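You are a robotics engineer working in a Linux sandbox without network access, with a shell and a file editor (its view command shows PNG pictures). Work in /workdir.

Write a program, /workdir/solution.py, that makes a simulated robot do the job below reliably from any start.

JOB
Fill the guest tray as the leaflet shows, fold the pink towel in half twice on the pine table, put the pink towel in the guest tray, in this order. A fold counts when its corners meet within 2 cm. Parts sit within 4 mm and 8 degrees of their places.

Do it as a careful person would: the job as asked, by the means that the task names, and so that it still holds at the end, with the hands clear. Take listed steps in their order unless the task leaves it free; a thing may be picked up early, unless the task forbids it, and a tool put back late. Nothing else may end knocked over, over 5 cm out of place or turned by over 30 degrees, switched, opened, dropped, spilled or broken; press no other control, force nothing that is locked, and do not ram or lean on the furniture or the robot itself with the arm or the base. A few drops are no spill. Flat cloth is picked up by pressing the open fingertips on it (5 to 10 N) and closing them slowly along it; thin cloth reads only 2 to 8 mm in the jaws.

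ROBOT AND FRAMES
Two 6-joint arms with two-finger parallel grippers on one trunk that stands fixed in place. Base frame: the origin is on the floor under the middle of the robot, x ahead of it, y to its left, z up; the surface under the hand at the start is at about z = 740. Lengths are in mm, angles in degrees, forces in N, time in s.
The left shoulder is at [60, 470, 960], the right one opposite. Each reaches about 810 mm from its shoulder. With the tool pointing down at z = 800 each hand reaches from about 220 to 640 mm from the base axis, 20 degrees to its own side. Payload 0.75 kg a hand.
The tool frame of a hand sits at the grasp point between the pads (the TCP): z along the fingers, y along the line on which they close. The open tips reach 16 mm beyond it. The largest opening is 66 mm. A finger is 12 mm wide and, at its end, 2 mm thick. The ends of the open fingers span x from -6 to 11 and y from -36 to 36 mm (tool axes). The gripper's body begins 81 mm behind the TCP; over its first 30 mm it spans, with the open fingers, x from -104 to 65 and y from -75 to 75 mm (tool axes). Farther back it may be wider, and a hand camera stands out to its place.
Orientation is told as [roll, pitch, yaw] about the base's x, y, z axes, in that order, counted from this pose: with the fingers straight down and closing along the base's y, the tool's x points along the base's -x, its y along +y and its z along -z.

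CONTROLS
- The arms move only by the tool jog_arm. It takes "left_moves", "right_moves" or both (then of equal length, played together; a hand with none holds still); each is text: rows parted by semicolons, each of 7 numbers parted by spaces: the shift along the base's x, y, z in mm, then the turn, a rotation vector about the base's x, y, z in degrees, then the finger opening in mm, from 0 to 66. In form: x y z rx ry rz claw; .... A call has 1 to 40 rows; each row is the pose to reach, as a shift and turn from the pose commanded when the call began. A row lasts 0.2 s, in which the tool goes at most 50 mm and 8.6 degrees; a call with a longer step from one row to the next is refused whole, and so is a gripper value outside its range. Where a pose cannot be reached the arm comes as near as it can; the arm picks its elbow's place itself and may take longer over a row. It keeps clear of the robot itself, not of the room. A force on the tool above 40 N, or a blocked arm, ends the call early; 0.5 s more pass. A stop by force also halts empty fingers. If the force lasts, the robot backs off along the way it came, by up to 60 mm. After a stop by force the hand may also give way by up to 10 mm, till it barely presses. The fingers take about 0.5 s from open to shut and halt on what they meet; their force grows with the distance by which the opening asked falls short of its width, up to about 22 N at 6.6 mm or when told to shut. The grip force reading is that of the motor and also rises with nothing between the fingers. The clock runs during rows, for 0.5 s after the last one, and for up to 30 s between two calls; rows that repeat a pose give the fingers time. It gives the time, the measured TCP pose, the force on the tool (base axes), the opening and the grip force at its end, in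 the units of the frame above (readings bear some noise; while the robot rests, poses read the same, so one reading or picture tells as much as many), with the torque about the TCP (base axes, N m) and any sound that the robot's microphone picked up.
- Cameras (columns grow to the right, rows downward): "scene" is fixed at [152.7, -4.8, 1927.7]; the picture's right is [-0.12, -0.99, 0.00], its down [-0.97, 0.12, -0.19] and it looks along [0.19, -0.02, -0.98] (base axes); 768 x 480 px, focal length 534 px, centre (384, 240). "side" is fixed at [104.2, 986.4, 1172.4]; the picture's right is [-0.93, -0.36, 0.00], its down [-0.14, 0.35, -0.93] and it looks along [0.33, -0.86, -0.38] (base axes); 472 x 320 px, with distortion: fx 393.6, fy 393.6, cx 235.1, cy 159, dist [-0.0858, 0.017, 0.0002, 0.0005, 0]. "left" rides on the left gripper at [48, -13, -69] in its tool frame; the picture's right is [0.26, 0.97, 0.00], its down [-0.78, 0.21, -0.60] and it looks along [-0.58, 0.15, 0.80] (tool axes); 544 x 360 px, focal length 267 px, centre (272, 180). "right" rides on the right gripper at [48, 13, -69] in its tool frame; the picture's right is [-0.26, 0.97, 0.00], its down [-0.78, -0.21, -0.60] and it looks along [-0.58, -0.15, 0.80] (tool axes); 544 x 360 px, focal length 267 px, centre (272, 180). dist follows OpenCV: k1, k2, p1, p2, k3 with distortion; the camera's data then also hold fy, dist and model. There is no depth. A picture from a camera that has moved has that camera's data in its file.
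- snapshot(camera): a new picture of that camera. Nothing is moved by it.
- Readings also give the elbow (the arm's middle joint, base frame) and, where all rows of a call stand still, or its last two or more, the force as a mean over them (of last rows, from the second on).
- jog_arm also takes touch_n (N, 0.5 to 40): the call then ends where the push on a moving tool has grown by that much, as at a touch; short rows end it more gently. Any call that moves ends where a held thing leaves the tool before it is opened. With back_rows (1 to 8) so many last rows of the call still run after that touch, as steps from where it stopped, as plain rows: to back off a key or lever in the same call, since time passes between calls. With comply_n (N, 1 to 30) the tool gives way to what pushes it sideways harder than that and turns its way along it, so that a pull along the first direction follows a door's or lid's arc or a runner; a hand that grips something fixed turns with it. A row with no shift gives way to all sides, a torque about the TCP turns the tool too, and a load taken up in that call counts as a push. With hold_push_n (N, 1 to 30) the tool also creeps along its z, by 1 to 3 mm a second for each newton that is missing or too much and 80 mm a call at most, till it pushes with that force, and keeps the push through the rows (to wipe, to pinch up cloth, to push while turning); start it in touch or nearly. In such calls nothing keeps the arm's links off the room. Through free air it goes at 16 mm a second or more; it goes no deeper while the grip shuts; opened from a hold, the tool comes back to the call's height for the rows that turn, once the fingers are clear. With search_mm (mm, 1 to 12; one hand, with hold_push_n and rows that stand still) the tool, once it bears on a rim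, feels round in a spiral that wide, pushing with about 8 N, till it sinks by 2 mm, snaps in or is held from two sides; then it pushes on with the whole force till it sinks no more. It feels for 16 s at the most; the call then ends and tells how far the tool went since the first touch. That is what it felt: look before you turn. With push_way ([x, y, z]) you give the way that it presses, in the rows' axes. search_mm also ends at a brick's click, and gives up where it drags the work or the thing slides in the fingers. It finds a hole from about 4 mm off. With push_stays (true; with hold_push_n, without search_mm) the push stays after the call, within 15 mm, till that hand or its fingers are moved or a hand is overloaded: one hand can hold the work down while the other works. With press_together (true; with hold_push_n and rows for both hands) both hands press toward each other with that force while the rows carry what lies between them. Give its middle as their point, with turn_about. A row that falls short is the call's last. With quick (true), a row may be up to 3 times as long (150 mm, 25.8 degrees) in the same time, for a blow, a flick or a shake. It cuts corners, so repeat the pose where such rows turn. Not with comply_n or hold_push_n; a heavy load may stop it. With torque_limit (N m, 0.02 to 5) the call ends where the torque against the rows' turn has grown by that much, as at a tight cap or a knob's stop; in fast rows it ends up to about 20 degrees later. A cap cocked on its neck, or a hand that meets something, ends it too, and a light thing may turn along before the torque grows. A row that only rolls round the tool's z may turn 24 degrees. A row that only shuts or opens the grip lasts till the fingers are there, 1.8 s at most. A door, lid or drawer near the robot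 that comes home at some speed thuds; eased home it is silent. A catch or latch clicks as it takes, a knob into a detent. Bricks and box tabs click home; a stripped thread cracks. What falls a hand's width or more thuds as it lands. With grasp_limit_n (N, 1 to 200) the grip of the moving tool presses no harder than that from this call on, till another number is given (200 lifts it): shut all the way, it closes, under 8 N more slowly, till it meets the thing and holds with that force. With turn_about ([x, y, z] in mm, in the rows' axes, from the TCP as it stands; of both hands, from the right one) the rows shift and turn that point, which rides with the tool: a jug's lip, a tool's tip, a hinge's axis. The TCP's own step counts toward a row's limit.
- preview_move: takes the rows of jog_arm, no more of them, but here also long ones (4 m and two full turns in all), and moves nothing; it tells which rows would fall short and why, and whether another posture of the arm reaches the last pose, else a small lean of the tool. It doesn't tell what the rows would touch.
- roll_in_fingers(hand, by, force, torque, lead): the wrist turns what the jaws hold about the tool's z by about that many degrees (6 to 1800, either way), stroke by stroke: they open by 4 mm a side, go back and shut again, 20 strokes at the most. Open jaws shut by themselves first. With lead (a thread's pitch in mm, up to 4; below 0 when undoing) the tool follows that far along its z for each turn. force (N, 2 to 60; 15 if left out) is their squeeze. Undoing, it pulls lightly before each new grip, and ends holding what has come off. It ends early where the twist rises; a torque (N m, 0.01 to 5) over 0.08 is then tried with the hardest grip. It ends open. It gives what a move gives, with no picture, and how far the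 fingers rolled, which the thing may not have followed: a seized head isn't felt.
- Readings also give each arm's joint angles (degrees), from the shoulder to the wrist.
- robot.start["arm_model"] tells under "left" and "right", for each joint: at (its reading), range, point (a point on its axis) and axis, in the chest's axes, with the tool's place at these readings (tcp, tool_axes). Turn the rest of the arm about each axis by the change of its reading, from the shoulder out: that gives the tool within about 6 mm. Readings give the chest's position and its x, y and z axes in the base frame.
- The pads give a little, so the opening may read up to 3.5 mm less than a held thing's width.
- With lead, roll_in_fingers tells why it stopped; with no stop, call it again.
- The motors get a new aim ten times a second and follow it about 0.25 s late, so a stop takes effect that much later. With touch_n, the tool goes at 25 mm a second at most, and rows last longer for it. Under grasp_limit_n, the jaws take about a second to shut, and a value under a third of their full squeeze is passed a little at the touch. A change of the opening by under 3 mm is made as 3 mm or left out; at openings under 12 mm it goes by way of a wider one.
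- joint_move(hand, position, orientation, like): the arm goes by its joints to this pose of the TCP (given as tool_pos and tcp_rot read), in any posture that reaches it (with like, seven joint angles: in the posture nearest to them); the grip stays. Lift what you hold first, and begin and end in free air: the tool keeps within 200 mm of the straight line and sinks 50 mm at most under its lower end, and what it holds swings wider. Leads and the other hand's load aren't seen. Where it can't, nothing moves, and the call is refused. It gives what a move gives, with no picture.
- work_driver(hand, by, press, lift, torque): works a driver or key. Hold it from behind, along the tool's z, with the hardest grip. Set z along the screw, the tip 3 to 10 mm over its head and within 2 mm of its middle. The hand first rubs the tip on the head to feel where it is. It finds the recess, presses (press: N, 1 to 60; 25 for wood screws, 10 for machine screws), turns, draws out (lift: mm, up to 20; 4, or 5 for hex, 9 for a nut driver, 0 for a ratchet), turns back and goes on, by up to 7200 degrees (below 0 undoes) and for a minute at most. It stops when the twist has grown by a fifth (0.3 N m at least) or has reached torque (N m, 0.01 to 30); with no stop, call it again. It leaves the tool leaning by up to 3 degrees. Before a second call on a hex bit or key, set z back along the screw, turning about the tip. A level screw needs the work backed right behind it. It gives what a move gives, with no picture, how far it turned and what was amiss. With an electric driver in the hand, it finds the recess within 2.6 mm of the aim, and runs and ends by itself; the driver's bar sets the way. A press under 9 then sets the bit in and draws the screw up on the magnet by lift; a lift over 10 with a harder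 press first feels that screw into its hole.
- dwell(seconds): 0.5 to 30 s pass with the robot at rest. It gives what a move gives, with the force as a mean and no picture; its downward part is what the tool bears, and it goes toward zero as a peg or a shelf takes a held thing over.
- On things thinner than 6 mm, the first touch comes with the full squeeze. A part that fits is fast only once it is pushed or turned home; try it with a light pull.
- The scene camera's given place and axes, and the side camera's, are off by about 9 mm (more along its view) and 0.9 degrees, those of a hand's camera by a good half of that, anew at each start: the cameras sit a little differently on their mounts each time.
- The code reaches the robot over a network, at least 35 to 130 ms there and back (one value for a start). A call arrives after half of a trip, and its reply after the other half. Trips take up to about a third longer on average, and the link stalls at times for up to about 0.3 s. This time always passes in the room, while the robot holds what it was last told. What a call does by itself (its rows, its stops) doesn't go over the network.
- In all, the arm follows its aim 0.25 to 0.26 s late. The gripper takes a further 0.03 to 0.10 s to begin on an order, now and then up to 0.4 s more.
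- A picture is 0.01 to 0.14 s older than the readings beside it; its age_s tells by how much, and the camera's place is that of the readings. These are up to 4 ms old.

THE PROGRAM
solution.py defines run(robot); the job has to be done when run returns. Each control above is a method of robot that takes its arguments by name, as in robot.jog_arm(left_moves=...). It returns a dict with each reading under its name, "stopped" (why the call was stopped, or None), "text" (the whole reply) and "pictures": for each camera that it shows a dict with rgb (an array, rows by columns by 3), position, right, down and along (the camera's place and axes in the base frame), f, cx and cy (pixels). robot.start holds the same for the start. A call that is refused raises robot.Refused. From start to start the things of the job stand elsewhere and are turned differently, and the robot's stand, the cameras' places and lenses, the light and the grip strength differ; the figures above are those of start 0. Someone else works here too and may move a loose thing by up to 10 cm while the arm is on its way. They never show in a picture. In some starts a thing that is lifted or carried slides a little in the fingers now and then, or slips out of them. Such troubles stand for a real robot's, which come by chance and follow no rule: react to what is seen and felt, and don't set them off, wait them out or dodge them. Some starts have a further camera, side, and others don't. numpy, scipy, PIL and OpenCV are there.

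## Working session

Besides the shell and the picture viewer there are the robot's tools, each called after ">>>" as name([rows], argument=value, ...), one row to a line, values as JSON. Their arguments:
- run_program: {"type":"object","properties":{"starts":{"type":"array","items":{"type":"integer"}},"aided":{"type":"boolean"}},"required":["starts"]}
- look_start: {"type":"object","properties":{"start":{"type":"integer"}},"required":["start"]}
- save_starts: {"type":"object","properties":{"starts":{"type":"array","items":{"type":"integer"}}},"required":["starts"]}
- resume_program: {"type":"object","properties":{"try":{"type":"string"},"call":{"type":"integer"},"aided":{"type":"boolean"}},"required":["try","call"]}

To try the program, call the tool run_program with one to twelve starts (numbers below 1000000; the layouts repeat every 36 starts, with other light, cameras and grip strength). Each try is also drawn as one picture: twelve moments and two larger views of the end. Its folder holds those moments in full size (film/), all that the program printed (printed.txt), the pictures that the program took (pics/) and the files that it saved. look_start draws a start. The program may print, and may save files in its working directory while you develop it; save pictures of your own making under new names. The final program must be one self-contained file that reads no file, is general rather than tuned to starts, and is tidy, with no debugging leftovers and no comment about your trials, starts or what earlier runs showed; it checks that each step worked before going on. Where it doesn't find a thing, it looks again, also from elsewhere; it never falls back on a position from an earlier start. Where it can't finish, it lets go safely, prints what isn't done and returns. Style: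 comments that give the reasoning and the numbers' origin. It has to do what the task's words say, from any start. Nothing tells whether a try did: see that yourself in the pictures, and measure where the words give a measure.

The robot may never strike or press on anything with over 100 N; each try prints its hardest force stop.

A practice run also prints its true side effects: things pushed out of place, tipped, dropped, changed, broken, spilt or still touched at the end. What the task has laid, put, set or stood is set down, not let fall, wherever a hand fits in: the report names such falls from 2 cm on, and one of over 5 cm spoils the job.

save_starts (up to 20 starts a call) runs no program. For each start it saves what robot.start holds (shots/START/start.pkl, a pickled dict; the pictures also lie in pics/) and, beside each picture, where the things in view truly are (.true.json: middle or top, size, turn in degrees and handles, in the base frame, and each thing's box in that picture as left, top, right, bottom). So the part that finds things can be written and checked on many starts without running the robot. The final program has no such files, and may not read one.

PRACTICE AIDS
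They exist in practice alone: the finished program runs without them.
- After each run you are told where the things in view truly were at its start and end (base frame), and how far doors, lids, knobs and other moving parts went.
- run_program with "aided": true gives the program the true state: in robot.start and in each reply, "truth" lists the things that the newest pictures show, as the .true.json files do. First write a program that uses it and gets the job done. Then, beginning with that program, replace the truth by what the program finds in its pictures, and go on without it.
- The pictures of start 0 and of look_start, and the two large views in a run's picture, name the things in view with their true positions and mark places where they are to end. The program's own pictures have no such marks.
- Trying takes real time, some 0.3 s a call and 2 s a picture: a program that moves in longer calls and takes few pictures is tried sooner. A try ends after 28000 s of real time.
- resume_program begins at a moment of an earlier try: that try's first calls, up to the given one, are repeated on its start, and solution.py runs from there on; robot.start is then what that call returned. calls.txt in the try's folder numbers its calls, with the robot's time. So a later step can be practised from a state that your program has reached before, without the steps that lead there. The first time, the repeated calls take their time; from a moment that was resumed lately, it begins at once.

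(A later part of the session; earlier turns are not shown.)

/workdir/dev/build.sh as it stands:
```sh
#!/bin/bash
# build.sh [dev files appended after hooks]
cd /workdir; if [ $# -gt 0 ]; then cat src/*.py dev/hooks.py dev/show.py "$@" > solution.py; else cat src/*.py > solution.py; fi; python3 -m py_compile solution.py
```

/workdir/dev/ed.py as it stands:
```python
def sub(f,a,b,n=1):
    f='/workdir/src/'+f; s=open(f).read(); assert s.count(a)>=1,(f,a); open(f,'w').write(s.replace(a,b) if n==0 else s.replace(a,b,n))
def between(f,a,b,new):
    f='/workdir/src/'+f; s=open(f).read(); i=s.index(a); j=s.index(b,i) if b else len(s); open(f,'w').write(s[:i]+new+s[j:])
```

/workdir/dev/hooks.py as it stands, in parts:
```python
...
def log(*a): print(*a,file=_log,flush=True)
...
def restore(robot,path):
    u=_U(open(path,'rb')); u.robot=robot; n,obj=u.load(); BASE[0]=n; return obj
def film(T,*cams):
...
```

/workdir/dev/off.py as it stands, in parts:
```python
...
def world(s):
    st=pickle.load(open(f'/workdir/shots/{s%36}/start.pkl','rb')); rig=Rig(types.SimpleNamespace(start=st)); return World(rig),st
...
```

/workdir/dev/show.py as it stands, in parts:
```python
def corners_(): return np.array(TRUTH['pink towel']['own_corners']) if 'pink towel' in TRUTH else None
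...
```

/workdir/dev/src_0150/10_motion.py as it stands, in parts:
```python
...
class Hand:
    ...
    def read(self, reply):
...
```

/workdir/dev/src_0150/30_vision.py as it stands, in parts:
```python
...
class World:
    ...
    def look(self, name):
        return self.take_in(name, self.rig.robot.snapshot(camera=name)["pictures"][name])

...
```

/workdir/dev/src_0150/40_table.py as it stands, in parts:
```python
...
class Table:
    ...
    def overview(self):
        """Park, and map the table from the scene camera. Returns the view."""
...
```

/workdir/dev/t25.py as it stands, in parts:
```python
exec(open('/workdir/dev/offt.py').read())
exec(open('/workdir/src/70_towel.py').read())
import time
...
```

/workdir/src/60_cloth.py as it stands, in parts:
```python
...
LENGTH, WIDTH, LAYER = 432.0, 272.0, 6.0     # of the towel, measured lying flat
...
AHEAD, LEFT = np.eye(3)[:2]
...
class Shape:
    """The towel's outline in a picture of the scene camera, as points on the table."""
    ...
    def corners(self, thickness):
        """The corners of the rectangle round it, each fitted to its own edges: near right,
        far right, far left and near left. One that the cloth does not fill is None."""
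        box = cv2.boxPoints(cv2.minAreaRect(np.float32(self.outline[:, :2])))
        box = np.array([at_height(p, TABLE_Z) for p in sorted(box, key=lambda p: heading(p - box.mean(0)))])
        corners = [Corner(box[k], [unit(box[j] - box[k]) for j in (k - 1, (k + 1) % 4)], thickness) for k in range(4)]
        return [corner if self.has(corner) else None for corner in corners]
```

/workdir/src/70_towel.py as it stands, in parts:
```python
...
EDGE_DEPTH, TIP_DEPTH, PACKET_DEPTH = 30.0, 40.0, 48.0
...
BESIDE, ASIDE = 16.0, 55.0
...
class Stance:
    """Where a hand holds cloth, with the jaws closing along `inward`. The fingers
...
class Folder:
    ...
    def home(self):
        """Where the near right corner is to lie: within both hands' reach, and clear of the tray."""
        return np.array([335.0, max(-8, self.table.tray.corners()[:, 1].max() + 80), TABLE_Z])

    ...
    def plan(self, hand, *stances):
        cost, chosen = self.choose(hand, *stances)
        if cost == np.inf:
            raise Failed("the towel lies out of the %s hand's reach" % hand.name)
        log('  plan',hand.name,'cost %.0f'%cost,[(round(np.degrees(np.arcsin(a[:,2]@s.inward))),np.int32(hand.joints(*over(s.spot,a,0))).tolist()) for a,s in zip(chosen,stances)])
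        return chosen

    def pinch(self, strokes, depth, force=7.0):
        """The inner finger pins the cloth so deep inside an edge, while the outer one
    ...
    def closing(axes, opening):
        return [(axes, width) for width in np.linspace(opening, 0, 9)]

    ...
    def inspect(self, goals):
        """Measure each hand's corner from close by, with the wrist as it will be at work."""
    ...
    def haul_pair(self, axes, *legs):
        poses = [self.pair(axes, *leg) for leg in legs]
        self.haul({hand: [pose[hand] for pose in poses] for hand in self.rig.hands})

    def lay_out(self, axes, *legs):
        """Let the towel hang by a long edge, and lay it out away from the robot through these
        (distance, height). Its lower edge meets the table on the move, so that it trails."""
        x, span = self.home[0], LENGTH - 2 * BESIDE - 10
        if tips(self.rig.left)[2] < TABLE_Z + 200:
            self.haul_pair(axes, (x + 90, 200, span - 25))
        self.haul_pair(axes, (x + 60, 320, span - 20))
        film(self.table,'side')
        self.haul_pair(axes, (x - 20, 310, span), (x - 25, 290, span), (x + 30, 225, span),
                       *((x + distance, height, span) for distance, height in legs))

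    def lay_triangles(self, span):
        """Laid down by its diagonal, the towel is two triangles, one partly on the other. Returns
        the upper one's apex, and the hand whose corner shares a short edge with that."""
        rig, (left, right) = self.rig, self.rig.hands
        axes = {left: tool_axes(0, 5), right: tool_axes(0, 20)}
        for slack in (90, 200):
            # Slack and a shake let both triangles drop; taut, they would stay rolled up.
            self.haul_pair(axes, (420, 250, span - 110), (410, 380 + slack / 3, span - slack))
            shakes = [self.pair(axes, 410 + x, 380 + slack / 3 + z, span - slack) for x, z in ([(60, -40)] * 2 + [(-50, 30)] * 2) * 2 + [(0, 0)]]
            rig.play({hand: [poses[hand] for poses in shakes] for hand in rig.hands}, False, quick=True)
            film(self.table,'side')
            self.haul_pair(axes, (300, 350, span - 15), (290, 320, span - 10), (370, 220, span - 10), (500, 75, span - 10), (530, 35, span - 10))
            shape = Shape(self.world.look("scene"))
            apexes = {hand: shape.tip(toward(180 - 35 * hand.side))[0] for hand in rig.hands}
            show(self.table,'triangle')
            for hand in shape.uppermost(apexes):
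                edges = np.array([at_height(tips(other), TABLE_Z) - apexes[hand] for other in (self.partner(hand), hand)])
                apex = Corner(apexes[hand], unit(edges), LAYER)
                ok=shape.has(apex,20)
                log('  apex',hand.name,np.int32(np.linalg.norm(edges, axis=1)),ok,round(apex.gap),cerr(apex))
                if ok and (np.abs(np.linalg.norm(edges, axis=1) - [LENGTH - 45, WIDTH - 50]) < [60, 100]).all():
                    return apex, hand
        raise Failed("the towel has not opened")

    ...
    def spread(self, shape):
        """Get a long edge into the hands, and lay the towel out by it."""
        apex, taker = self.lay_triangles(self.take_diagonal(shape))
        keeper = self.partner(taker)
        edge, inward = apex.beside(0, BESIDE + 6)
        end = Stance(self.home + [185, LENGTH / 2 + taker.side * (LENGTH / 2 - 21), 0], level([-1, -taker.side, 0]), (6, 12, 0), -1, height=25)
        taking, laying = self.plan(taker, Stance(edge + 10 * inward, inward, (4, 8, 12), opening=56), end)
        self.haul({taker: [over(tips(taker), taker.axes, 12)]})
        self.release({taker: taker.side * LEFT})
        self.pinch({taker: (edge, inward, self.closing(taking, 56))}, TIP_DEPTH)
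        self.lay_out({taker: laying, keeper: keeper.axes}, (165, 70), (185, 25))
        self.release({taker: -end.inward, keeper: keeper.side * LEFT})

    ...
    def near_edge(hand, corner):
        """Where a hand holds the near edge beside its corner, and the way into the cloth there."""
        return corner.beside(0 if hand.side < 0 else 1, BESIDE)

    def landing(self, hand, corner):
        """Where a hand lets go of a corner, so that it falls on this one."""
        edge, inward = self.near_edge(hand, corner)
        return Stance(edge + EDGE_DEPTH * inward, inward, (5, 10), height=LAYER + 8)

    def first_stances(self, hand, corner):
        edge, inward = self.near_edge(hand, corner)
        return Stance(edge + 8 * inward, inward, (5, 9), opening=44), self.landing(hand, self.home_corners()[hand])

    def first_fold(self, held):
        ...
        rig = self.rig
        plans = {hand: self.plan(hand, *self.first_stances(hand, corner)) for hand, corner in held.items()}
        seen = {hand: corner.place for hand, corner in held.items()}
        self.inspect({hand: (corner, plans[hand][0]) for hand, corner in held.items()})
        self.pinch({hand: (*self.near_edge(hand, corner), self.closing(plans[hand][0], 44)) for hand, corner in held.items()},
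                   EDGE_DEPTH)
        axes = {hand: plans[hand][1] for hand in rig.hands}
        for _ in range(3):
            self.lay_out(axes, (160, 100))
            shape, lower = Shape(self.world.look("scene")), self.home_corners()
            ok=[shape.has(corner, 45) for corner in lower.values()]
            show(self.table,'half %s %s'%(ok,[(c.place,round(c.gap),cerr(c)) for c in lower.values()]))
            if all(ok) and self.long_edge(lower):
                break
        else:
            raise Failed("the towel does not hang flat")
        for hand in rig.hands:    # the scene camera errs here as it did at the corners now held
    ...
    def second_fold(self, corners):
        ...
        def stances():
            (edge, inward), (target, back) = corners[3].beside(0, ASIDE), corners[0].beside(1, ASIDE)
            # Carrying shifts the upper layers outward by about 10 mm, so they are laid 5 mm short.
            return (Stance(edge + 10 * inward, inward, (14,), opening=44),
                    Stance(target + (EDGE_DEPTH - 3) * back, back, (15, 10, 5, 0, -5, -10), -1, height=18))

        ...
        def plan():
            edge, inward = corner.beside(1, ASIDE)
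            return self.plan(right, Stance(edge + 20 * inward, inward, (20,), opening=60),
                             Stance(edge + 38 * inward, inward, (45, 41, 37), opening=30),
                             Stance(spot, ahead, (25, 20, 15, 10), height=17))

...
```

```bash
cd /workdir; cat src/60_cloth.py; cat src/40_table.py
```

```text
# --------------------------------------------------------------------------
# The towel in pictures
# --------------------------------------------------------------------------

LENGTH, WIDTH, LAYER = 432.0, 272.0, 6.0     # of the towel, measured lying flat
DIAGONAL = np.hypot(LENGTH, WIDTH)
AHEAD, LEFT = np.eye(3)[:2]


def level(v):
    return unit(np.asarray(v) * [1, 1, 0])


class Corner:
    """A corner of cloth that lies so thick, and the ways that its two edges run."""

    def __init__(self, place, edges, thickness):
        self.place, self.edges, self.thickness = place, np.array(edges), thickness

    @property
    def inward(self):
        return unit(self.edges.sum(0))

    def beside(self, edge, distance):
        """The point so far along one of its edges, and the way into the cloth there."""
        along, other = self.edges[edge], self.edges[1 - edge]
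        return self.place + distance * along, unit(other - along * (along @ other))

    def edge_offsets(self, view, points, outward, reach):
        """How far outside each point the pink ends, and whether that is clear to see."""
        line = np.arange(-reach - 6, reach + 6.1, 0.5)
        # An edge shows its foot to an eye outside it, and else its top.
        height = 1 if (view.pose()[0] - self.place) @ outward > 0 else self.thickness
        uv = view.project(points[:, None] + line[:, None] * outward + height * UP)
        pink = sample(view.likeness("pink"), uv)
        # The thin shadow along an edge is as dark as the robot, but not as wide.
        thin = 5 if view.hand else 2
        robot = grown(~grown(~grown(view.likeness("robot"), 1), thin), thin)
        bare = (1 - pink) * (sample(np.float32(robot), uv) < 0.5)
        pink, bare = (ndimage.uniform_filter1d(v * view.within(uv, 0), 10) for v in (pink, bare))
        fall = pink[:, :-10] * bare[:, 10:]
        weight = np.maximum(fall - 0.7 * fall.max(1, keepdims=True), 1e-9)
        return weight @ line[5:-5] / weight.sum(1), fall.max(1) > 0.4

    def fit(self, view, reach, lengths=(90, 90)):
        """Fit a line to so much of each edge, and move to where they cross. A curled
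        tip is thus taken as if it lay flat. Returns how many edges were found."""
        lines, count = [], 0
        for edge, other, length in zip(self.edges, self.edges[::-1], lengths):
            outward = unit(edge * (edge @ other) - other)
            along = np.arange(10, length + 1, 2.0)
            offsets, found = self.edge_offsets(view, self.place + along[:, None] * edge, outward, reach)
            terms, line = np.stack([np.ones(len(along)), along], 1), np.zeros(2)
            if found.sum() >= 8:
                line[0] = np.median(offsets[found])
                for noise in (6, 4, 2, 1.5, 1.5):
                    weights = found / (1 + ((offsets - terms @ line) / noise) ** 2)
                    # A short piece tells little of the slope, so that is drawn toward the old one.
                    line = np.linalg.solve(terms.T @ (weights[:, None] * terms) + np.diag([0, 400]), terms.T @ (weights * offsets))
                good = (found & (np.abs(offsets - terms @ line) < 2.5)).sum() >= max(8, 0.6 * found.sum())
                line, count = line * good, count + good
            lines.append((self.place + line[0] * outward, unit(edge + line[1] * outward)))
        (a, u), (b, v) = lines
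        self.place, self.edges = a + u * np.cross(b - a, v)[2] / np.cross(u, v)[2], np.array([u, v])
        return count


class Shape:
    """The towel's outline in a picture of the scene camera, as points on the table."""

    def __init__(self, view):
        self.view = view
        pink = np.uint8(cv2.resize(view.likeness("pink"), None, fx=3, fy=3) > 0.5)
        pink = cv2.morphologyEx(pink, cv2.MORPH_OPEN, np.ones((7, 7)))
        outlines = [view.hit((contour[:, 0] - 1) / 3, TABLE_Z + LAYER / 2) * [1, 1, 0] + TABLE_Z * UP
                    for contour in cv2.findContours(pink, cv2.RETR_EXTERNAL, cv2.CHAIN_APPROX_NONE)[0]]
        areas = [cv2.contourArea(np.float32(points[:, :2])) * (150 < points[:, 0].mean() < 950) for points in outlines]
        if max(areas, default=0) < 4000:
            raise Failed("the towel is not to be seen")
        self.outline, self.area = outlines[np.argmax(areas)], max(areas)

    def tip(self, way):
        """The outline's farthest point in a direction, and the way into the cloth from there."""
        reach = self.outline @ way
        k = reach.argmax()
        points = np.roll(self.outline, -k, axis=0)
        beyond = np.nonzero(np.linalg.norm(points - points[0], axis=1) > 45)[0]
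        chord = level(points[beyond[0]] - points[beyond[-1]])
        inward = np.cross(UP, chord)
        inward *= -np.sign(inward @ way)
        near = np.vstack([points[:beyond[0]], points[beyond[-1]:]])
        depth = near @ inward
        return near[depth < depth.min() + 3].mean(0), inward

    def seam(self, start, way):
        """How plainly the edge of one layer on another runs on from here, about that way."""
        shade, plainest = np.log(self.view.planes[1]), 0.0
        for turn in range(-20, 21, 2):
            line = start + 1.5 * LAYER * UP + np.arange(16, 86, 2)[:, None, None] * (rot_z(turn) @ way)
            profile = np.median(sample(shade, self.view.project(line + np.arange(-12, 13)[:, None] * (rot_z(turn + 90) @ way))), axis=0)
            plainest = max(plainest, np.abs(profile[4:-4] - (profile[:-8] + profile[8:]) / 2).max())
        return plainest

    def uppermost(self, apexes):
        """Of two overlapping triangles, the upper one's edge runs on from the notch
        between their apexes. Returns the keys of those that may be on top."""
        ends = np.array(list(apexes.values()))
        i, j = sorted(np.linalg.norm(self.outline - end, axis=1).argmin() for end in ends)
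        arc = self.outline[i:j + 1] if j - i < len(self.outline) / 2 else np.vstack([self.outline[j:], self.outline[:i]])
        depths = np.abs(np.cross(arc - ends[0], unit(ends[1] - ends[0]))[:, 2])
        if not 100 < norm(ends[1] - ends[0]) < 300 or depths.max() < 10:
            return list(apexes)
        notch = arc[depths.argmax()]
        log('  seams',[round(1000*self.seam(notch, unit(notch - a))) for a in apexes.values()])
        return [max(apexes, key=lambda key: self.seam(notch, unit(notch - apexes[key])))]

    def has(self, corner, reach=30):
        """Fit a corner that is known to within `reach`, and tell whether the cloth fills it."""
        corner.fit(self.view, reach)
        fitted = corner.fit(self.view, 12) == 2 and abs(corner.edges[0] @ corner.edges[1]) < 0.4
        # Blur and curl round a corner off by up to 10 mm; a dog-ear takes more.
        corner.gap = np.linalg.norm(self.outline - corner.place, axis=1).min()
        return fitted and np.linalg.norm(self.outline - corner.place, axis=1).min() < 13

    def corners(self, thickness):
        """The corners of the rectangle round it, each fitted to its own edges: near right,
        far right, far left and near left. One that the cloth does not fill is None."""
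        box = cv2.boxPoints(cv2.minAreaRect(np.float32(self.outline[:, :2])))
        box = np.array([at_height(p, TABLE_Z) for p in sorted(box, key=lambda p: heading(p - box.mean(0)))])
        corners = [Corner(box[k], [unit(box[j] - box[k]) for j in (k - 1, (k + 1) % 4)], thickness) for k in range(4)]
        return [corner if self.has(corner) else None for corner in corners]


# --------------------------------------------------------------------------
# The table: what stands on it, and how the hands get about above it
# --------------------------------------------------------------------------

CELL = 4.0
CORNER = np.array([120.0, -800.0])       # of the map, whose rows run along x
GROUND = np.stack(np.meshgrid(CORNER[0] + CELL * np.arange(200), CORNER[1] + CELL * np.arange(400), [TABLE_Z],
                              indexing="ij"), -1)[:, :, 0]
HEAP_HEIGHT, LEAFLET_HEIGHT = 65.0, 270.0


def cells(points):
    """The map's (row, column) under each point."""
    return tuple(np.clip(((points[..., :2] - CORNER) / CELL).round().astype(int), 0, np.array(GROUND.shape[:2]) - 1).T)


def hull_mask(rows, columns):
    mask = np.zeros(GROUND.shape[:2], np.uint8)
    return cv2.fillConvexPoly(mask, cv2.convexHull(np.stack([columns, rows], 1).astype(np.int32)), 1) > 0


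def gripper_points(hand, width):
    """Points all over the gripper, in tool axes: the fingers, the underside
    of the body as the robot's description gives it, and the camera."""
    fingers = [finger_section(side, width, back) for side in (-1, 1) for back in (0, 8, 16, 25, 35, 50, 65, 80, 97)]
    body = [[x, y, -81] for x in np.linspace(-104, 65, 12) for y in np.linspace(-75, 75, 11) if abs(y) < 35 or abs(x) < 45]
    camera = np.array(list(itertools.product((-16, 0, 16), repeat=3))) + [54, -14 * hand.side, -74]
    return np.vstack(fingers + [body, camera, ring(-120, 55)[::2], ring(-160, 50)[::2]])


class Table:
    """Keeps a map of heights and moves the hands clear of it."""

    def __init__(self, robot):
        self.rig = Rig(robot)
        self.world = World(self.rig)
        self.things = self.world.things
        self.tray = self.things["guest tray"]
        self.top = self.towel = self.leaflet = np.zeros(GROUND.shape[:2], bool)

    def heights(self, without=(), margin=8.0, heap=HEAP_HEIGHT):
        """The height of what is in the way at each cell, widened by a margin."""
        heights = np.maximum(self.towel * heap, self.leaflet * LEAFLET_HEIGHT)
        for thing in self.things.values():
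            if thing.local is not None and thing not in without and not thing.holder:
                own = hull_mask(*cells(thing.corners())) * (thing.corners()[:, 2].max() - TABLE_Z)
                for middle, half in (BOARD, TOWEL_BAY) if thing is self.tray else ():
                    own[hull_mask(*cells((ring(0, *half, 1) + middle) @ thing.local[1].T + thing.place))] = middle[2]
                heights = np.maximum(heights, own)
        size = 2 * int(margin / CELL) + 1
        return TABLE_Z + cv2.dilate(heights, cv2.getStructuringElement(cv2.MORPH_ELLIPSE, (size, size)))

    def bulk(self, hand):
        """The gripper and what it holds, as points in tool axes."""
        held = [thing.solid @ thing.local[1].T + thing.local[0] for thing in self.things.values() if thing.holder is hand]
        return np.vstack([gripper_points(hand, hand.width)] + held)

    @staticmethod
    def clearance(points, pose, heights):
        points = points @ pose[1].T + pose[0]
        return (points[:, 2] - heights[cells(points)]).min()

    def route(self, hand, goal, clear, heights):
        """Three poses on one level that lead to over the goal. The level is as
        low as is safe, and a load goes round tall things, so that it falls least if it slips."""
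        points, start = self.bulk(hand), hand.pose()
        half = hand.between(start, goal, 0.5)

        def through(via):
            poses = [blend(a, b, t) for a, b in ((start, via), (via, goal)) for t in np.linspace(0, 1, 25)]
            level = max(pose[0][2] + clear - self.clearance(points, pose, heights) for pose in poses)
            poses = [raised(pose, max(0, level - pose[0][2])) for pose in poses]
            awkward = sum(not hand.can_pass(*pose) for pose in poses[2:-2:3])
            return level + 0.1 * (norm(via[0] - start[0]) + norm(goal[0] - via[0])) + 1000 * awkward, [poses[0], poses[25], poses[-1]]

        routes = [through(half)]
        if routes[0][0] > 1500 or any(thing.holder is hand for thing in self.things.values()):
            spots = GROUND[::10, ::10][ndimage.binary_erosion(self.top, iterations=8)[::10, ::10]] + (half[0][2] - TABLE_Z) * UP
            routes += [through((spot, half[1])) for spot in spots
                       if norm(spot - half[0]) < 0.6 * norm(goal[0] - start[0]) and hand.can_reach(spot, half[1])]
        return min(routes, key=lambda route: route[0])[1]

    def travel(self, goals, clear=15.0, step=40.0):
        """Bring each hand to its pose: straight up, across, and straight down."""
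        heights = self.heights(margin=16)
        self.rig.move({hand: self.route(hand, goal, clear, heights) + [goal] for hand, goal in goals.items()}, step)
        self.rig.expect(goals)

    def park(self, *hands):
        """Beside the shoulders, where the arms hide nothing from the scene camera."""
        goals = {hand: (np.array([230, 630 * hand.side, 1020.0]), tool_axes(20 * hand.side))
                 for hand in hands or self.rig.hands}
        away = {hand: goal for hand, goal in goals.items() if norm(hand.place - goal[0]) > 40}
        if away:
            heights = self.heights(margin=16)
            self.rig.move({hand: self.route(hand, goal, 40, heights) + [goal] for hand, goal in away.items()}, 48)
        for hand, goal in goals.items():
            if not hand.in_step or norm(hand.place - goal[0]) > 40 or abs(hand.q[3]) > 90:
                self.rig.jump(hand, *goal)

    def overview(self):
        """Park, and map the table from the scene camera. Returns the view."""
        self.park()
        view = self.world.look("scene")
        uv = view.project(GROUND)
        wood, pink, white = ((sample(view.likeness(colour), uv) > 0.5) & view.within(uv, 0) for colour in ("wood", "pink", "white"))
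        self.top = hull_mask(*np.nonzero(blobs(ndimage.binary_opening(wood, iterations=3))[0]))
        self.towel = np.any(blobs(ndimage.binary_opening(pink, iterations=2), 100) + [np.zeros_like(pink)], axis=0)
        # The leaflet is the one white thing on the table of over 100 square centimetres.
        sheets = blobs(ndimage.binary_opening(white & ndimage.binary_erosion(self.top, iterations=3)), 10000 / CELL ** 2)
        self.leaflet = hull_mask(*np.nonzero(sheets[0])) if sheets else np.zeros_like(white)
        return view

    def look_pose(self, hand, target, tool, distance):
        """A pose with these tool axes from which the target shows just beyond the fingertips."""
        eye, axes = self.world.cameras[hand.name].local
        return target - tool @ (eye + distance * axes @ unit([0, -0.3, 1])), tool

    def follow(self, view, thing, near=None):
        """Fit a thing where it was, or else find it where it has got to. To the
        scene camera a bottle is 14 px wide, so its colour in the old place will do."""
        if thing.local is not None and (self.world.fit(view, thing) or not view.hand and view.shows(thing)):
            return True
        return self.world.find(view, thing, near)

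    def search(self, thing):
        """Look for a thing with the hands' cameras: where it was, then all over the table."""
        spots = [np.array([x, y, TABLE_Z]) for y in range(-500, 501, 250) for x in (400, 640)]
        if thing.local is not None:
            spots = [thing.place] + sorted(spots, key=lambda spot: norm(spot - thing.place))
        for spot in spots:
            hand = self.rig.left if spot[1] > 0 else self.rig.right
            self.park(*(other for other in self.rig.hands if other is not hand))
            self.travel({hand: self.look_pose(hand, spot, tool_axes(hand.bearing(spot), 10), 340)}, 50)
            if self.follow(self.world.look(hand.name), thing):
                return
        raise Failed("the %s is not to be seen" % thing.name)

    def survey(self):
        """Find the things, then let each hand look at them from several sides,
        which tells the filter the arm's errors."""
        rig, world = self.rig, self.world
        for hand in rig.hands:
            rig.jump(hand, at_height(hand.place, max(hand.place[2], 1020)), hand.axes)
        view = self.overview()
        for thing in self.things.values():
            world.find(view, thing)
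        for thing in (self.tray, self.things["tumbler"]):
            if thing.local is None:
                self.search(thing)
        parts = [thing.place for thing in self.things.values() if thing is not self.tray and thing.local is not None]
        targets = {rig.left: np.mean(parts, axis=0), rig.right: self.tray.place}
        with_fingers = set()
        for turn, tilt, distance in ((0, 0, 360), (55, 12, 340), (10, -18, 300), (-55, 10, 340), (-10, 32, 330)):
            poses = {hand: self.look_pose(hand, target, tool_axes(hand.bearing(target) + turn * hand.side, tilt), distance)
                     for hand, target in targets.items()}
            self.travel(poses, 50)
            for hand in rig.hands:
                view = world.look(hand.name)
                if hand not in with_fingers and world.find_fingers(view):
                    with_fingers.add(hand)
                for thing in self.things.values():
                    if thing.local is not None:
                        world.fit(view, thing, least=0.35)
        if len(with_fingers) < 2:
            raise Failed("a hand's camera does not show its fingers")
```

```bash
cd /workdir; cat dev/hooks.py dev/show.py dev/exp18.py dev/main.py dev/lg.sh dev/ts.py; cat src/00*.py
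```

```text
# ---- dev hooks
import pickle, time, traceback, os
np.set_printoptions(linewidth=200,suppress=True,precision=1)
_log=open(os.environ.get('LOGFILE','log.txt'),'w')
def log(*a): print(*a,file=_log,flush=True)
def truth(r,name='pink towel'):
    for t in r.get('truth',[]):
        if t['name']==name and 'top' not in t: return t
class _Rec(list):
    f=None
    def append(s,e):
        if 'LOGFILE' not in os.environ:
            s.f=s.f or open('log.pkl','wb'); pickle.dump(e,s.f); s.f.flush()
        list.append(s,None)
REC=_Rec(); TRUTH={}; CALLS=[]
class Recorder:
    def __init__(s,robot): s.r=robot; s.start=robot.start; s.Refused=robot.Refused; CALLS.append(('start',{},robot.start))
    def __getattr__(s,n):
        def f(**k):
            r=getattr(s.r,n)(**k); CALLS.append((n,k,{a:b for a,b in r.items() if a!='pictures'}))
            for t in r.get('truth') or []:
                if 'top' not in t: TRUTH[t['name']]=t
            if r.get('stopped'): log('STOP',r['stopped'])
            return r
        return f
def _rec_look(self,name):
    r=self.rig.robot.snapshot(camera=name); h=self.cameras[name].holder
    REC.append(dict(cam=name,pic=r['pictures'][name],q=h and h.q.copy(),width=h and h.width,truth=r.get('truth'),time=getattr(self.rig,'time',0)))
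    log('LOOK',len(REC)-1,name,'t=%.1f'%getattr(self.rig,'time',0),'call',len(CALLS)-1)
    return self.take_in(name,r['pictures'][name])
World.look=_rec_look
def err(t):
    T=TRUTH.get(t.name)
    if T is None or t.local is None: return ''
    p,A=t.pose(); c=p+A[:,2]*t.solid[:,2].max()/2
    return 'err %s%s tilt %.1f/%s'%(c-T['centre'],' yaw %.1f'%wrap(t.yaw-T['yaw']-90,180) if 'soap' in t.name or 'tray' in t.name else '',np.degrees(np.arccos(min(1,A[2,2]))),T.get('tilt'))
_fit=World.fit; ONFIT=[]
def _log_fit(self,view,thing,*a,**k):
    self.last=None; ok=_fit(self,view,thing,*a,**k); L=self.last
    if L: log('   fit',thing.name,ok,'%d/%d/%d chi %.1f sd %.2f'%(L['good'].sum(),L['shown'].sum(),len(L['good']),L['chi'],L['misfit'][L['good']].std() if L['good'].any() else 9),err(thing) if ok else '')
    for f in ONFIT: f(self,view,thing,ok,L)
    return ok
World.fit=_log_fit
def guarded(main):
    def run(robot):
        try: main(Recorder(robot))
        except Failed as e: print('FAILED',e); log('FAILED',e)
        except Exception as e: log(traceback.format_exc()); print('CRASH',repr(e)[:200])
        finally:
            if 'LOGFILE' not in os.environ: pickle.dump(CALLS,open('calls.pkl','wb'))
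    return run
# checkpoints for resume_program
class _P(pickle.Pickler):
    def persistent_id(s,o):
        if isinstance(o,Recorder): return ('robot','')
        if isinstance(o,type) and globals().get(o.__name__) is o and o.__module__==Table.__module__: return ('class',o.__name__)
class _U(pickle.Unpickler):
    def persistent_load(s,p): return s.robot if p[0]=='robot' else globals()[p[1]]
BASE=[0]
def checkpoint(name,obj):
    n=BASE[0]+len(CALLS)-1; log('CHECKPOINT',name,'call',n,'t',obj.rig.time)
    if 'LOGFILE' not in os.environ:
        with open('ck_%s.pkl'%name,'wb') as f: _P(f).dump((n,obj))
def restore(robot,path):
    u=_U(open(path,'rb')); u.robot=robot; n,obj=u.load(); BASE[0]=n; return obj
def film(T,*cams):
    for c in cams:
        if c=='side' and not getattr(T,'side',True): continue
        try: r=T.rig.robot.snapshot(camera=c)
        except T.rig.robot.Refused: T.side=False; continue
        h=T.world.cameras[c].holder if c!='side' else None
        REC.append(dict(cam=c,pic=r['pictures'][c],q=h and h.q.copy(),width=h and h.width,truth=r.get('truth'),time=T.rig.time))
    t=TRUTH.get('pink towel'); L,R=T.rig.hands
    log('FILM',len(REC)-1,'t%.0f'%T.rig.time,t and (np.int32(t['own_corners']).tolist(),t['lies_open']),'L',L.place.round(),L.width,'R',R.place.round(),R.width)
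    return t and np.array(t['own_corners'])
def corners_(): return np.array(TRUTH['pink towel']['own_corners']) if 'pink towel' in TRUTH else None
def cerr(corner):
    c=corners_()
    if c is None: return ''
    d=corner.place-c; d=d[np.linalg.norm(d[:,:2],axis=1)<35]
    return 'err %s'%np.int32(d.round()).tolist()
def show(T,n):
    if 'pink towel' in TRUTH and not n.startswith(('STEP','strung','tri')): film(T,'scene')
    c=corners_(); t=''
    if c is not None:
        D=np.linalg.norm((c[:,None]-c)[...,:2],axis=2); o=np.argsort(c[:,2]+1e3*(c[:,1]>c[:,1].min()+120)); c=c[o]
        t='open %.2f '%TRUTH['pink towel']['lies_open']
        if D.max()<70: t+='stack %s %s max %.0f'%(np.int32(c[0]).tolist(),np.int32(c[1:]-c[0]).tolist(),D.max())
        elif np.sort(D,1)[:,1].max()<60: t+='pairs %s %s'%(np.int32(c[1]-c[0]).tolist(),np.int32(c[3]-c[2]).tolist())
        else: t+=str(np.int32(c).tolist())
    log(n,'t%.0f'%T.rig.time,t,[h.width for h in T.rig.hands])
@guarded
def run(robot):
    F=restore(robot,'/workdir/runs/032_start29/ck_flat.pkl'); T=F.table; T.side=False; log('RESUMED 0'); F.folds=0
    for F.rounds in range(4):
        shape=Shape(T.overview()); F.centre=shape.outline.mean(0)
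        if F.folds==3 or F.rounds>F.folds: break
        Folder.spread=lambda f,s:None
        F.step(shape)
    show(T,'DONE')
@guarded
def run(robot):
    T=Table(robot); T.side='side' in robot.start['pictures']
    T.survey(); F=Filler(T); F.fill(); checkpoint('filled',T); log('FILLED',T.rig.time)
    Folder(T).work(); show(T,'DONE'); F.fill(); print('done',T.rig.time)
#!/bin/bash
cd /workdir; d=${1:+runs/$1}; d=${d:-$(ls -d runs/* | tail -1)}; date; sed -n '/^FILLED\|^RESUMED/,$p' $d/log.txt | grep -v "^LOOK\|^FILM\|   fit\|CHECKPOINT\|  plan" | sed 's/np.float64//g; s/array//g; s/, /,/g; s/  */ /g' | cut -c1-${W:-190}
import sys,re
r=sys.argv[1]
import glob
starts=sys.argv[2:] or sorted((d.split('start')[1] for d in glob.glob(f'/workdir/runs/{r}_start*')),key=int)
for s in starts:
    out='== %s'%s; on=False
    for l in open(f'/workdir/runs/{r}_start{s}/log.txt'):
        l=l.strip()
        if l.startswith(('FILLED','RESUMED')): on=True; out+=' filled %.0f'%float(l.split()[1])
        if l.startswith('Traceback'): out+=' CRASH'
        if l.startswith('FAILED'): out+=' !'+l[7:45]
        if not on: continue
        if l.startswith('LOOK'): n=l.split()[1]
        elif l.startswith('STEP'):
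            m=re.search(r'(pairs|stack).*?\] ?(max \d+)? ?(?=\[[0-9.]+, [0-9.]+\]$)',l)
            out+='\n#%s f%s a%s %s'%(n,l.split()[2],l.split()[4],re.search(r'\[.*?\]',l).group().replace('None','-').replace(' ',''))+(' '+m.group().replace(' ','') if m else '')
        elif l.startswith('strung'): out+=' s'+l.split()[1]
        elif l.startswith('triangle'): out+=' T'
        elif l.startswith('apex'): out+=l.split()[1][0]+re.search(r'\[.*?\] .',l).group().replace('] ',']')
        elif l.startswith('closed'): out+=' '+'/'.join(re.findall(r'\(([0-9.]+),',l))
        elif l.startswith('variant'): out+=' v'+l.split()[1]
        elif l.startswith('TRIAL'): out+='t'
        elif l.startswith('STOP'): out+=' STOP'
        elif l.startswith('half'): out+=' half'+''.join(x[0] for x in re.findall('True|False',l))
        elif l.startswith('inspect'): out+=' i'+l.split()[2]
        elif l.startswith('NOTE'): out+=' '+l[5:]
        elif l.startswith('DONE'): out+='\nDONE '+l[5:].replace(', ',',')
    print(out)cat: 'src/00*.py': No such file or directory
```

```bash
cd /workdir; dev/lg.sh 037_start29; cat > /tmp/e.py <<'E'
exec(open('/workdir/dev/ed.py').read())
f='src/70_towel.py'
sub(f,"return Stance(edge + EDGE_DEPTH * inward, inward, (5, 10), height=LAYER + 8)",
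"return Stance(edge + (EDGE_DEPTH - 8) * inward - 5 * LEFT, inward, (5, 10), height=LAYER + 8)")
sub(f,"target + (EDGE_DEPTH - 3) * back","target + (EDGE_DEPTH - 13) * back")
E
python3 /tmp/e.py; dev/build.sh dev/exp18.py
```

```text
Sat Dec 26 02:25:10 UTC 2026
RESUMED 0
STEP folds 0 area 1.04 [3,3,3,5] t685 open 1.00 [[569,1,743],[293,11,743],[324,445,743],[597,430,745]] [27.4,26.7]
 inspect right 2 [0.7 1.5 0. ] err [[0,-3,-3]]
 inspect left 2 [ 0.3 -3.7 0. ] err [[-4,-3,-3]]
 closed [(3.9,28,5),(6.6,31,2)]
half [np.True_,np.True_] [(([315.6,-13. ,740. ]),4,'err [[-2,-5,-4]]'),(([329.2,424.8,740. ]),3,'err [[-2,-1,-3]]')] t710 open 0.73 [[318,-8,744],[499,10,835],[331,426,743],[494,412,849]] [3
 hover right 2 [-0.5 -0.9 0. ] err [[-2,-4,-4]]
 hover left 2 [-1.3 0.8 0. ] err [[-3,-4,-3]]
 landed [([-0.8,-0.0,0.7],3.9),([1.2,-0.1,1.7],3.1)]
landed t715 open 0.52 pairs [24,5,4] [32,-11,19] [3.1,3.9]
STEP folds 1 area 0.54 [2,2,4,5] t722 open 0.52 pairs [6,3,6] [5,-2,9] [43.6,43.9]
 sides [437 133 436 135] area 1.05
 inspect left 2 [ 2.6 -1.6 0. ] err [[1,-4,-3],[-5,-7,-9]]
 inspect left 2 [ 1.1 -1.3 0. ] err [[-6,2,-12],[-1,0,-3]]
 closed [(7.9,26,4)]
pinched t739 open 0.51 pairs [6,3,6] [9,-21,20] [4.5,43.9]
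 landed [ 3.4 -0.3 2.1] 3.8
STEP folds 2 area 0.27 [1,1,7,5] t751 open 0.27 stack [317,-7,743] [[5,4,6],[11,1,15],[3,17,20]] max 18 [44.1,43.9]
 sides [218 132 216 147] area 0.99
 inspect right 2 [ 1.1 -3.1 0. ] err [[0,-3,-3],[-5,-7,-9],[-11,-4,-18],[-3,-20,-23]]
 closed [(14.2,40,8)]
scooped t766 open 0.26 stack [328,-3,744] [[1,0,9],[-2,1,36],[-10,20,41]] max 23 [44.1,13.9]
hanging t775 open 0.09 stack [510,-283,991] [[1,-10,9],[42,14,36],[20,-2,45]] max 48 [44.1,11.2]
laid t779 open 0.24 stack [340,-278,758] [[1,-11,9],[36,6,42],[18,-4,46]] max 39 [44.1,11.5]
DONE t792 open 0.26 stack [317,-258,748] [[-3,-13,18],[0,-13,24],[16,-1,25]] max 22 [44.1,29.8]Traceback (most recent call last):
  File "/tmp/e.py", line 3, in <module>
    sub(f,"return Stance(edge + EDGE_DEPTH * inward, inward, (5, 10), height=LAYER + 8)",
    ~~~^^^^^^^^^^^^^^^^^^^^^^^^^^^^^^^^^^^^^^^^^^^^^^^^^^^^^^^^^^^^^^^^^^^^^^^^^^^^^^^^^^
    "return Stance(edge + (EDGE_DEPTH - 8) * inward - 5 * LEFT, inward, (5, 10), height=LAYER + 8)")
    ^^^^^^^^^^^^^^^^^^^^^^^^^^^^^^^^^^^^^^^^^^^^^^^^^^^^^^^^^^^^^^^^^^^^^^^^^^^^^^^^^^^^^^^^^^^^^^^^
  File "<string>", line 2, in sub
FileNotFoundError: [Errno 2] No such file or directory: '/workdir/src/src/70_towel.py'
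```

>>> resume_program(try="032_start29", call=434, aided=true)

```text
start 29: the program ran to its end; ended at 722 s after 26 calls; force stops 0; side effects: none; picture: runs/038_start29/film.png
truly, at the start (base frame, mm): soap dish middle [442.0, 399.0, 750.0], turned -50.0 degrees; guest soap middle [653.0, 260.0, 752.0], turned 67.0 degrees; tumbler middle [552.0, 171.0, 784.0], turned 143.0 degrees; guest lotion middle [301.0, 148.0, 780.0], turned 109.0 degrees; guest shampoo middle [532.0, 280.0, 780.0], turned 28.0 degrees; pink towel middle [470.0, 4.0, 760.0], its own corners [[352.0, 36.0, 743.0], [432.0, -59.0, 743.0], [567.0, -128.0, 744.0], [370.0, 14.0, 764.0]], 28% lying open; pine table top [615.0, -100.0, 740.0], turned -90.0 degrees; guest tray top [445.0, -338.0, 745.0], turned -90.0 degrees
truly, at the end (base frame, mm): soap dish middle [367.0, -481.0, 755.0], turned 90.0 degrees; guest soap middle [365.0, -483.0, 761.0], turned 90.0 degrees; tumbler middle [536.0, -481.0, 789.0], turned 16.0 degrees; guest lotion middle [459.0, -460.0, 784.0], turned -36.0 degrees; guest shampoo middle [458.0, -503.0, 784.0], turned -71.0 degrees; pink towel middle [375.0, 207.0, 748.0], its own corners [[360.0, -6.0, 743.0], [338.0, -7.0, 758.0], [329.0, 423.0, 760.0], [350.0, 422.0, 743.0]], 46% lying open; pine table top [615.0, -100.0, 740.0], turned -90.0 degrees; guest tray top [445.0, -338.0, 745.0], turned -90.0 degrees; guest tray middle [445.0, -385.0, 752.0], turned -90.0 degrees
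```

```bash
cd /workdir; dev/lg.sh
```

```text
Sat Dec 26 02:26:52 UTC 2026
RESUMED 0
STEP folds 0 area 1.04 [3,3,3,5] t685 open 1.00 [[569,1,743],[293,11,743],[324,445,743],[597,430,745]] [27.4,26.7]
 inspect right 2 [0.7 1.5 0. ] err [[0,-3,-3]]
 inspect left 2 [ 0.3 -3.6 0. ] err [[-4,-3,-3]]
 closed [(4.8,26,4),(6.1,31,2)]
half [np.True_,np.True_] [(([325.9,-16.7,740. ]),4,'err []'),(([313.9,425. ,740. ]),5,'err []')] t710 open 0.70 [[362,-6,743],[497,9,833],[353,422,744],[494,412,850]] [3.0,4.0]
 hover right 2 [-0.8 2.2 0. ] err []
 hover left 2 [-1. -3.6 0. ] err []
 landed [([-0.9,0.2,1.1],3.9),([0.1,-0.1,2.0],3.0)]
landed t714 open 0.45 pairs [-7,5,11] [-7,-9,21] [3.0,3.9]
STEP folds 1 area 0.47 [5,2,2,5] t721 open 0.46 pairs [-22,-1,15] [-21,1,17] [44.4,43.9]
 sides [439 121 438 121] area 0.92
DONE t721 open 0.46 pairs [-22,-1,15] [-21,1,17] [44.4,43.9]
```

```bash
cd /workdir; cat > /tmp/e.py <<'E'
exec(open('/workdir/dev/ed.py').read())
f='70_towel.py'
sub(f,"return Stance(edge + EDGE_DEPTH * inward, inward, (5, 10), height=LAYER + 8)",
"return Stance(edge + (EDGE_DEPTH - 8) * inward - 5 * LEFT, inward, (5, 10), height=LAYER + 8)")
sub(f,"target + (EDGE_DEPTH - 3) * back","target + (EDGE_DEPTH - 13) * back")
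E
python3 /tmp/e.py
cat > dev/exp19.py <<'E'
@guarded
def run(robot):
    F=restore(robot,'/workdir/runs/032_start29/ck_flat.pkl'); T=F.table; T.side=False; log('RESUMED 0'); F.folds=0
    rig=F.rig
    shape=Shape(T.overview()); c=shape.corners(LAYER); held={rig.right:c[0],rig.left:c[3]}
    plans = {hand: F.plan(hand, *F.first_stances(hand, corner)) for hand, corner in held.items()}
    F.inspect({hand: (corner, plans[hand][0]) for hand, corner in held.items()})
    F.pinch({hand: (*F.near_edge(hand, corner), F.closing(plans[hand][0], 44)) for hand, corner in held.items()},EDGE_DEPTH)
    axes = {hand: plans[hand][1] for hand in rig.hands}
    x, span = F.home[0], LENGTH - 2 * BESIDE - 10
    def st(n,out=False):
        v=T.world.look('scene'); c=corners_(); lo=c[np.argsort(c[:,2])[:2]]; lo=lo[np.argsort(lo[:,1])]
        s=''
        if out:
            o=Shape(v).outline
            s=' tuck %s'%[int(p[0]-o[np.abs(o[:,1]-(p[1]+25*(1 if k==0 else -1)))<8,0].min()) for k,p in enumerate(lo)]
        log('NOTE',n,np.int32(lo-[0,0,740]).tolist(),s,[h.width for h in rig.hands] if out else '')
    def go(*legs): F.haul_pair(axes,*((x+d,h,span) for d,h in legs))
    def up():
        F.haul_pair(axes, (x + 90, 200, span - 25)); F.haul_pair(axes, (x + 60, 320, span - 20))
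    for rep in range(2):
        up(); go((-20,310),(-25,290),(30,225),(160,100)); st('A',1)
        up(); go((-25,300),(-25,275)); rig.robot.dwell(seconds=1)
        if rep==0: st('hang')
        go((30,215),(160,100)); st('B',1)
        up(); go((-60,300),(-60,275),(-20,225),(50,210),(160,100)); st('C',1)
        up(); go((-10,300),(-10,270)); go((-50,205)); st('forced')
        go((60,205),(160,100)); st('D',1)
        up(); go((-10,300),(-10,270)); go((-50,205)); go((-20,228),(60,225),(160,100)); st('E',1)
E
dev/build.sh dev/exp19.py
```

```text
(no output)
```

>>> resume_program(try="032_start29", call=434, aided=true)

```text
start 29: the program ran to its end; ended at 798 s after 65 calls; force stops 0; side effects: guest towel is still touched; picture: runs/039_start29/film.png
truly, at the start (base frame, mm): soap dish middle [442.0, 399.0, 750.0], turned -50.0 degrees; guest soap middle [653.0, 260.0, 752.0], turned 67.0 degrees; tumbler middle [552.0, 171.0, 784.0], turned 143.0 degrees; guest lotion middle [301.0, 148.0, 780.0], turned 109.0 degrees; guest shampoo middle [532.0, 280.0, 780.0], turned 28.0 degrees; pink towel middle [470.0, 4.0, 760.0], its own corners [[352.0, 36.0, 743.0], [432.0, -59.0, 743.0], [567.0, -128.0, 744.0], [370.0, 14.0, 764.0]], 28% lying open; pine table top [615.0, -100.0, 740.0], turned -90.0 degrees; guest tray top [445.0, -338.0, 745.0], turned -90.0 degrees
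truly, at the end (base frame, mm): soap dish middle [367.0, -481.0, 755.0], turned 90.0 degrees; guest soap middle [365.0, -483.0, 761.0], turned 90.0 degrees; tumbler middle [536.0, -481.0, 789.0], turned 16.0 degrees; guest lotion middle [459.0, -460.0, 784.0], turned -36.0 degrees; guest shampoo middle [458.0, -503.0, 784.0], turned -71.0 degrees; pink towel middle [434.0, 208.0, 762.0], its own corners [[324.0, -15.0, 743.0], [498.0, 8.0, 836.0], [496.0, 413.0, 852.0], [305.0, 419.0, 743.0]], 73% lying open; pine table top [615.0, -100.0, 740.0], turned -90.0 degrees; guest tray top [445.0, -338.0, 745.0], turned -90.0 degrees; jar candle middle [905.0, 400.0, 785.0], turned -70.0 degrees; bud vase middle [895.0, 500.0, 815.0], turned -90.0 degrees; guest tray middle [445.0, -385.0, 752.0], turned -90.0 degrees; leaflet middle [808.0, -296.0, 873.0], turned -100.0 degrees
```

```bash
cd /workdir; dev/lg.sh
```

```text
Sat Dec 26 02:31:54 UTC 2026
RESUMED 0
 inspect right 2 [0.7 1.4 0. ] err [[0,-3,-3]]
 inspect left 2 [ 0.1 -3.7 0. ] err [[-4,-3,-3]]
 closed [(3.9,28,5),(5.1,30,2)]
NOTE A [[371,-10,4],[326,424,3]] tuck [6,1] [3.9,3.9]
NOTE hang [[304,-11,29],[291,423,10]] 
NOTE B [[334,-12,4],[295,421,3]] tuck [7,1] [3.9,3.9]
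NOTE C [[297,-12,4],[274,423,3]] tuck [5,3] [3.9,3.8]
NOTE forced [[310,-17,3],[304,419,3]] 
NOTE D [[316,-15,3],[301,420,3]] tuck [4,2] [3.9,3.9]
NOTE E [[321,-12,3],[305,421,3]] tuck [5,2] [4.0,3.9]
NOTE A [[306,-10,3],[304,426,3]] tuck [4,3] [4.0,3.9]
NOTE B [[290,-7,3],[298,429,3]] tuck [3,4] [4.0,3.9]
NOTE C [[286,-11,3],[275,426,3]] tuck [5,3] [4.0,3.9]
NOTE forced [[286,-11,3],[302,422,3]] 
NOTE D [[301,-10,3],[301,424,3]] tuck [4,2] [4.0,3.9]
NOTE E [[324,-15,3],[305,419,3]] tuck [5,2] [4.0,3.9]
```

```bash
cd /workdir; cat > /tmp/e.py <<'E'
exec(open('/workdir/dev/ed.py').read())
f='70_towel.py'
sub(f,"np.array([335.0, max(-8","np.array([320.0, max(-8")
sub(f,"""        self.haul_pair(axes, (x + 60, 320, span - 20))
        film(self.table,'side')
        self.haul_pair(axes, (x - 20, 310, span), (x - 25, 290, span), (x + 30, 225, span),
                       *((x + distance, height, span) for distance, height in legs))""",
"""        self.haul_pair(axes, (x + 20, 335, span - 20), (x - 60, 330, span))
        self.rig.robot.dwell(seconds=1)
        self.haul_pair(axes, *((x + distance, height, span) for distance, height in ((-30, 285), (25, 220), (175, 130)) + legs))""")
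sub(f,"self.lay_out(axes, (160, 100))","self.lay_out(axes, (175, 100))")
sub(f,"(165, 70), (185, 25))","(190, 70), (200, 25))")
sub(f,"self.home + [185, LENGTH","self.home + [200, LENGTH")
sub(f,"self.haul_pair(axes, (300, 350, span - 15), (290, 320, span - 10), (370, 220, span - 10), (500, 75, span - 10), (530, 35, span - 10))",
"""self.haul_pair(axes, (265, 365, span - 15))
            rig.robot.dwell(seconds=1)
            self.haul_pair(axes, *((x, height, span - 10) for x, height in ((300, 300), (370, 210), (500, 100), (530, 35))))""")
E
python3 /tmp/e.py; dev/build.sh dev/exp18.py
```

```text
(no output)
```

>>> resume_program(try="032_start29", call=434, aided=true)

```text
start 29: the program ran to its end; ended at 802 s after 58 calls; force stops 0; side effects: none; picture: runs/040_start29/film.png
truly, at the start (base frame, mm): soap dish middle [442.0, 399.0, 750.0], turned -50.0 degrees; guest soap middle [653.0, 260.0, 752.0], turned 67.0 degrees; tumbler middle [552.0, 171.0, 784.0], turned 143.0 degrees; guest lotion middle [301.0, 148.0, 780.0], turned 109.0 degrees; guest shampoo middle [532.0, 280.0, 780.0], turned 28.0 degrees; pink towel middle [470.0, 4.0, 760.0], its own corners [[352.0, 36.0, 743.0], [432.0, -59.0, 743.0], [567.0, -128.0, 744.0], [370.0, 14.0, 764.0]], 28% lying open; pine table top [615.0, -100.0, 740.0], turned -90.0 degrees; guest tray top [445.0, -338.0, 745.0], turned -90.0 degrees
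truly, at the end (base frame, mm): soap dish middle [367.0, -481.0, 755.0], turned 90.0 degrees; guest soap middle [365.0, -483.0, 761.0], turned 90.0 degrees; tumbler middle [536.0, -481.0, 789.0], turned 16.0 degrees; guest lotion middle [459.0, -460.0, 784.0], turned -36.0 degrees; guest shampoo middle [458.0, -503.0, 784.0], turned -71.0 degrees; pink towel middle [419.0, -322.0, 759.0], its own corners [[322.0, -255.0, 750.0], [308.0, -264.0, 769.0], [306.0, -280.0, 775.0], [322.0, -269.0, 778.0]], 27% lying open; pine table top [615.0, -100.0, 740.0], turned -90.0 degrees; guest tray top [445.0, -338.0, 745.0], turned -90.0 degrees; guest tray middle [445.0, -385.0, 752.0], turned -90.0 degrees
```

```bash
cd /workdir; dev/lg.sh
```

```text
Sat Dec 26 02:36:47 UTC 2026
RESUMED 0
STEP folds 0 area 1.04 [3,3,3,5] t685 open 1.00 [[569,1,743],[293,11,743],[324,445,743],[597,430,745]] [27.4,26.7]
 inspect right 2 [0.7 1.4 0. ] err [[0,-3,-3]]
 inspect left 2 [ 0.3 -3.6 0. ] err [[-4,-3,-3]]
 closed [(4.0,26,5),(5.1,31,2)]
half [np.True_,np.True_] [(([327.9,-13.1,740. ]),4,'err [[-3,-4,-3]]'),(([309.1,421.1,740. ]),4,'err [[-3,-2,-3]]')] t712 open 0.71 [[331,-9,743],[499,8,832],[312,423,743],[494,414,856]] [4.
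 hover right 2 [-0.6 -0.4 0. ] err [[-2,-3,-3]]
 hover left 2 [-0.4 1.4 0. ] err [[-3,-4,-3]]
 landed [([-1.8,-1.0,-1.6],3.9),([0.2,-0.1,0.9],4.0)]
landed t717 open 0.50 pairs [17,0,6] [21,-10,26] [4.0,3.9]
STEP folds 1 area 0.52 [5,0,2,3] t725 open 0.51 pairs [-1,0,6] [3,-4,8] [43.9,44.1]
 sides [439 132 440 139] area 1.01
 inspect left 2 [1.5 0.4 0. ] err [[0,-7,-3],[1,-7,-9]]
 inspect left 2 [ 0.9 -0.6 0. ] err [[-4,2,-11],[-1,-2,-3]]
 closed [(8.2,27,4)]
pinched t741 open 0.50 pairs [-1,0,6] [-1,-4,5] [4.5,44.1]
 landed [ 3. -2.3 5.5] 4.2
STEP folds 2 area 0.27 [9,4,4,5] t753 open 0.27 stack [332,-13,743] [[-2,-2,6],[9,-13,12],[3,0,18]] max 16 [44.2,44.1]
 sides [229 135 211 138] area 0.99
 inspect right 2 [2.1 3.2 0. ] err [[2,-14,-3],[4,-12,-9],[-7,-1,-15],[-1,-14,-21]]
 closed [(12.0,41,10)]
scooped t775 open 0.26 stack [344,-16,745] [[1,-2,6],[0,-2,39],[-7,9,40]] max 14 [44.2,11.4]
hanging t784 open 0.09 stack [514,-286,1006] [[0,1,10],[34,12,27],[14,5,32]] max 36 [44.2,10.2]
laid t789 open 0.24 stack [342,-285,774] [[1,1,10],[28,11,25],[16,4,32]] max 30 [44.2,10.3]
DONE t802 open 0.27 stack [322,-255,750] [[-14,-9,19],[-16,-25,25],[0,-14,28]] max 30 [44.2,28.6]
```

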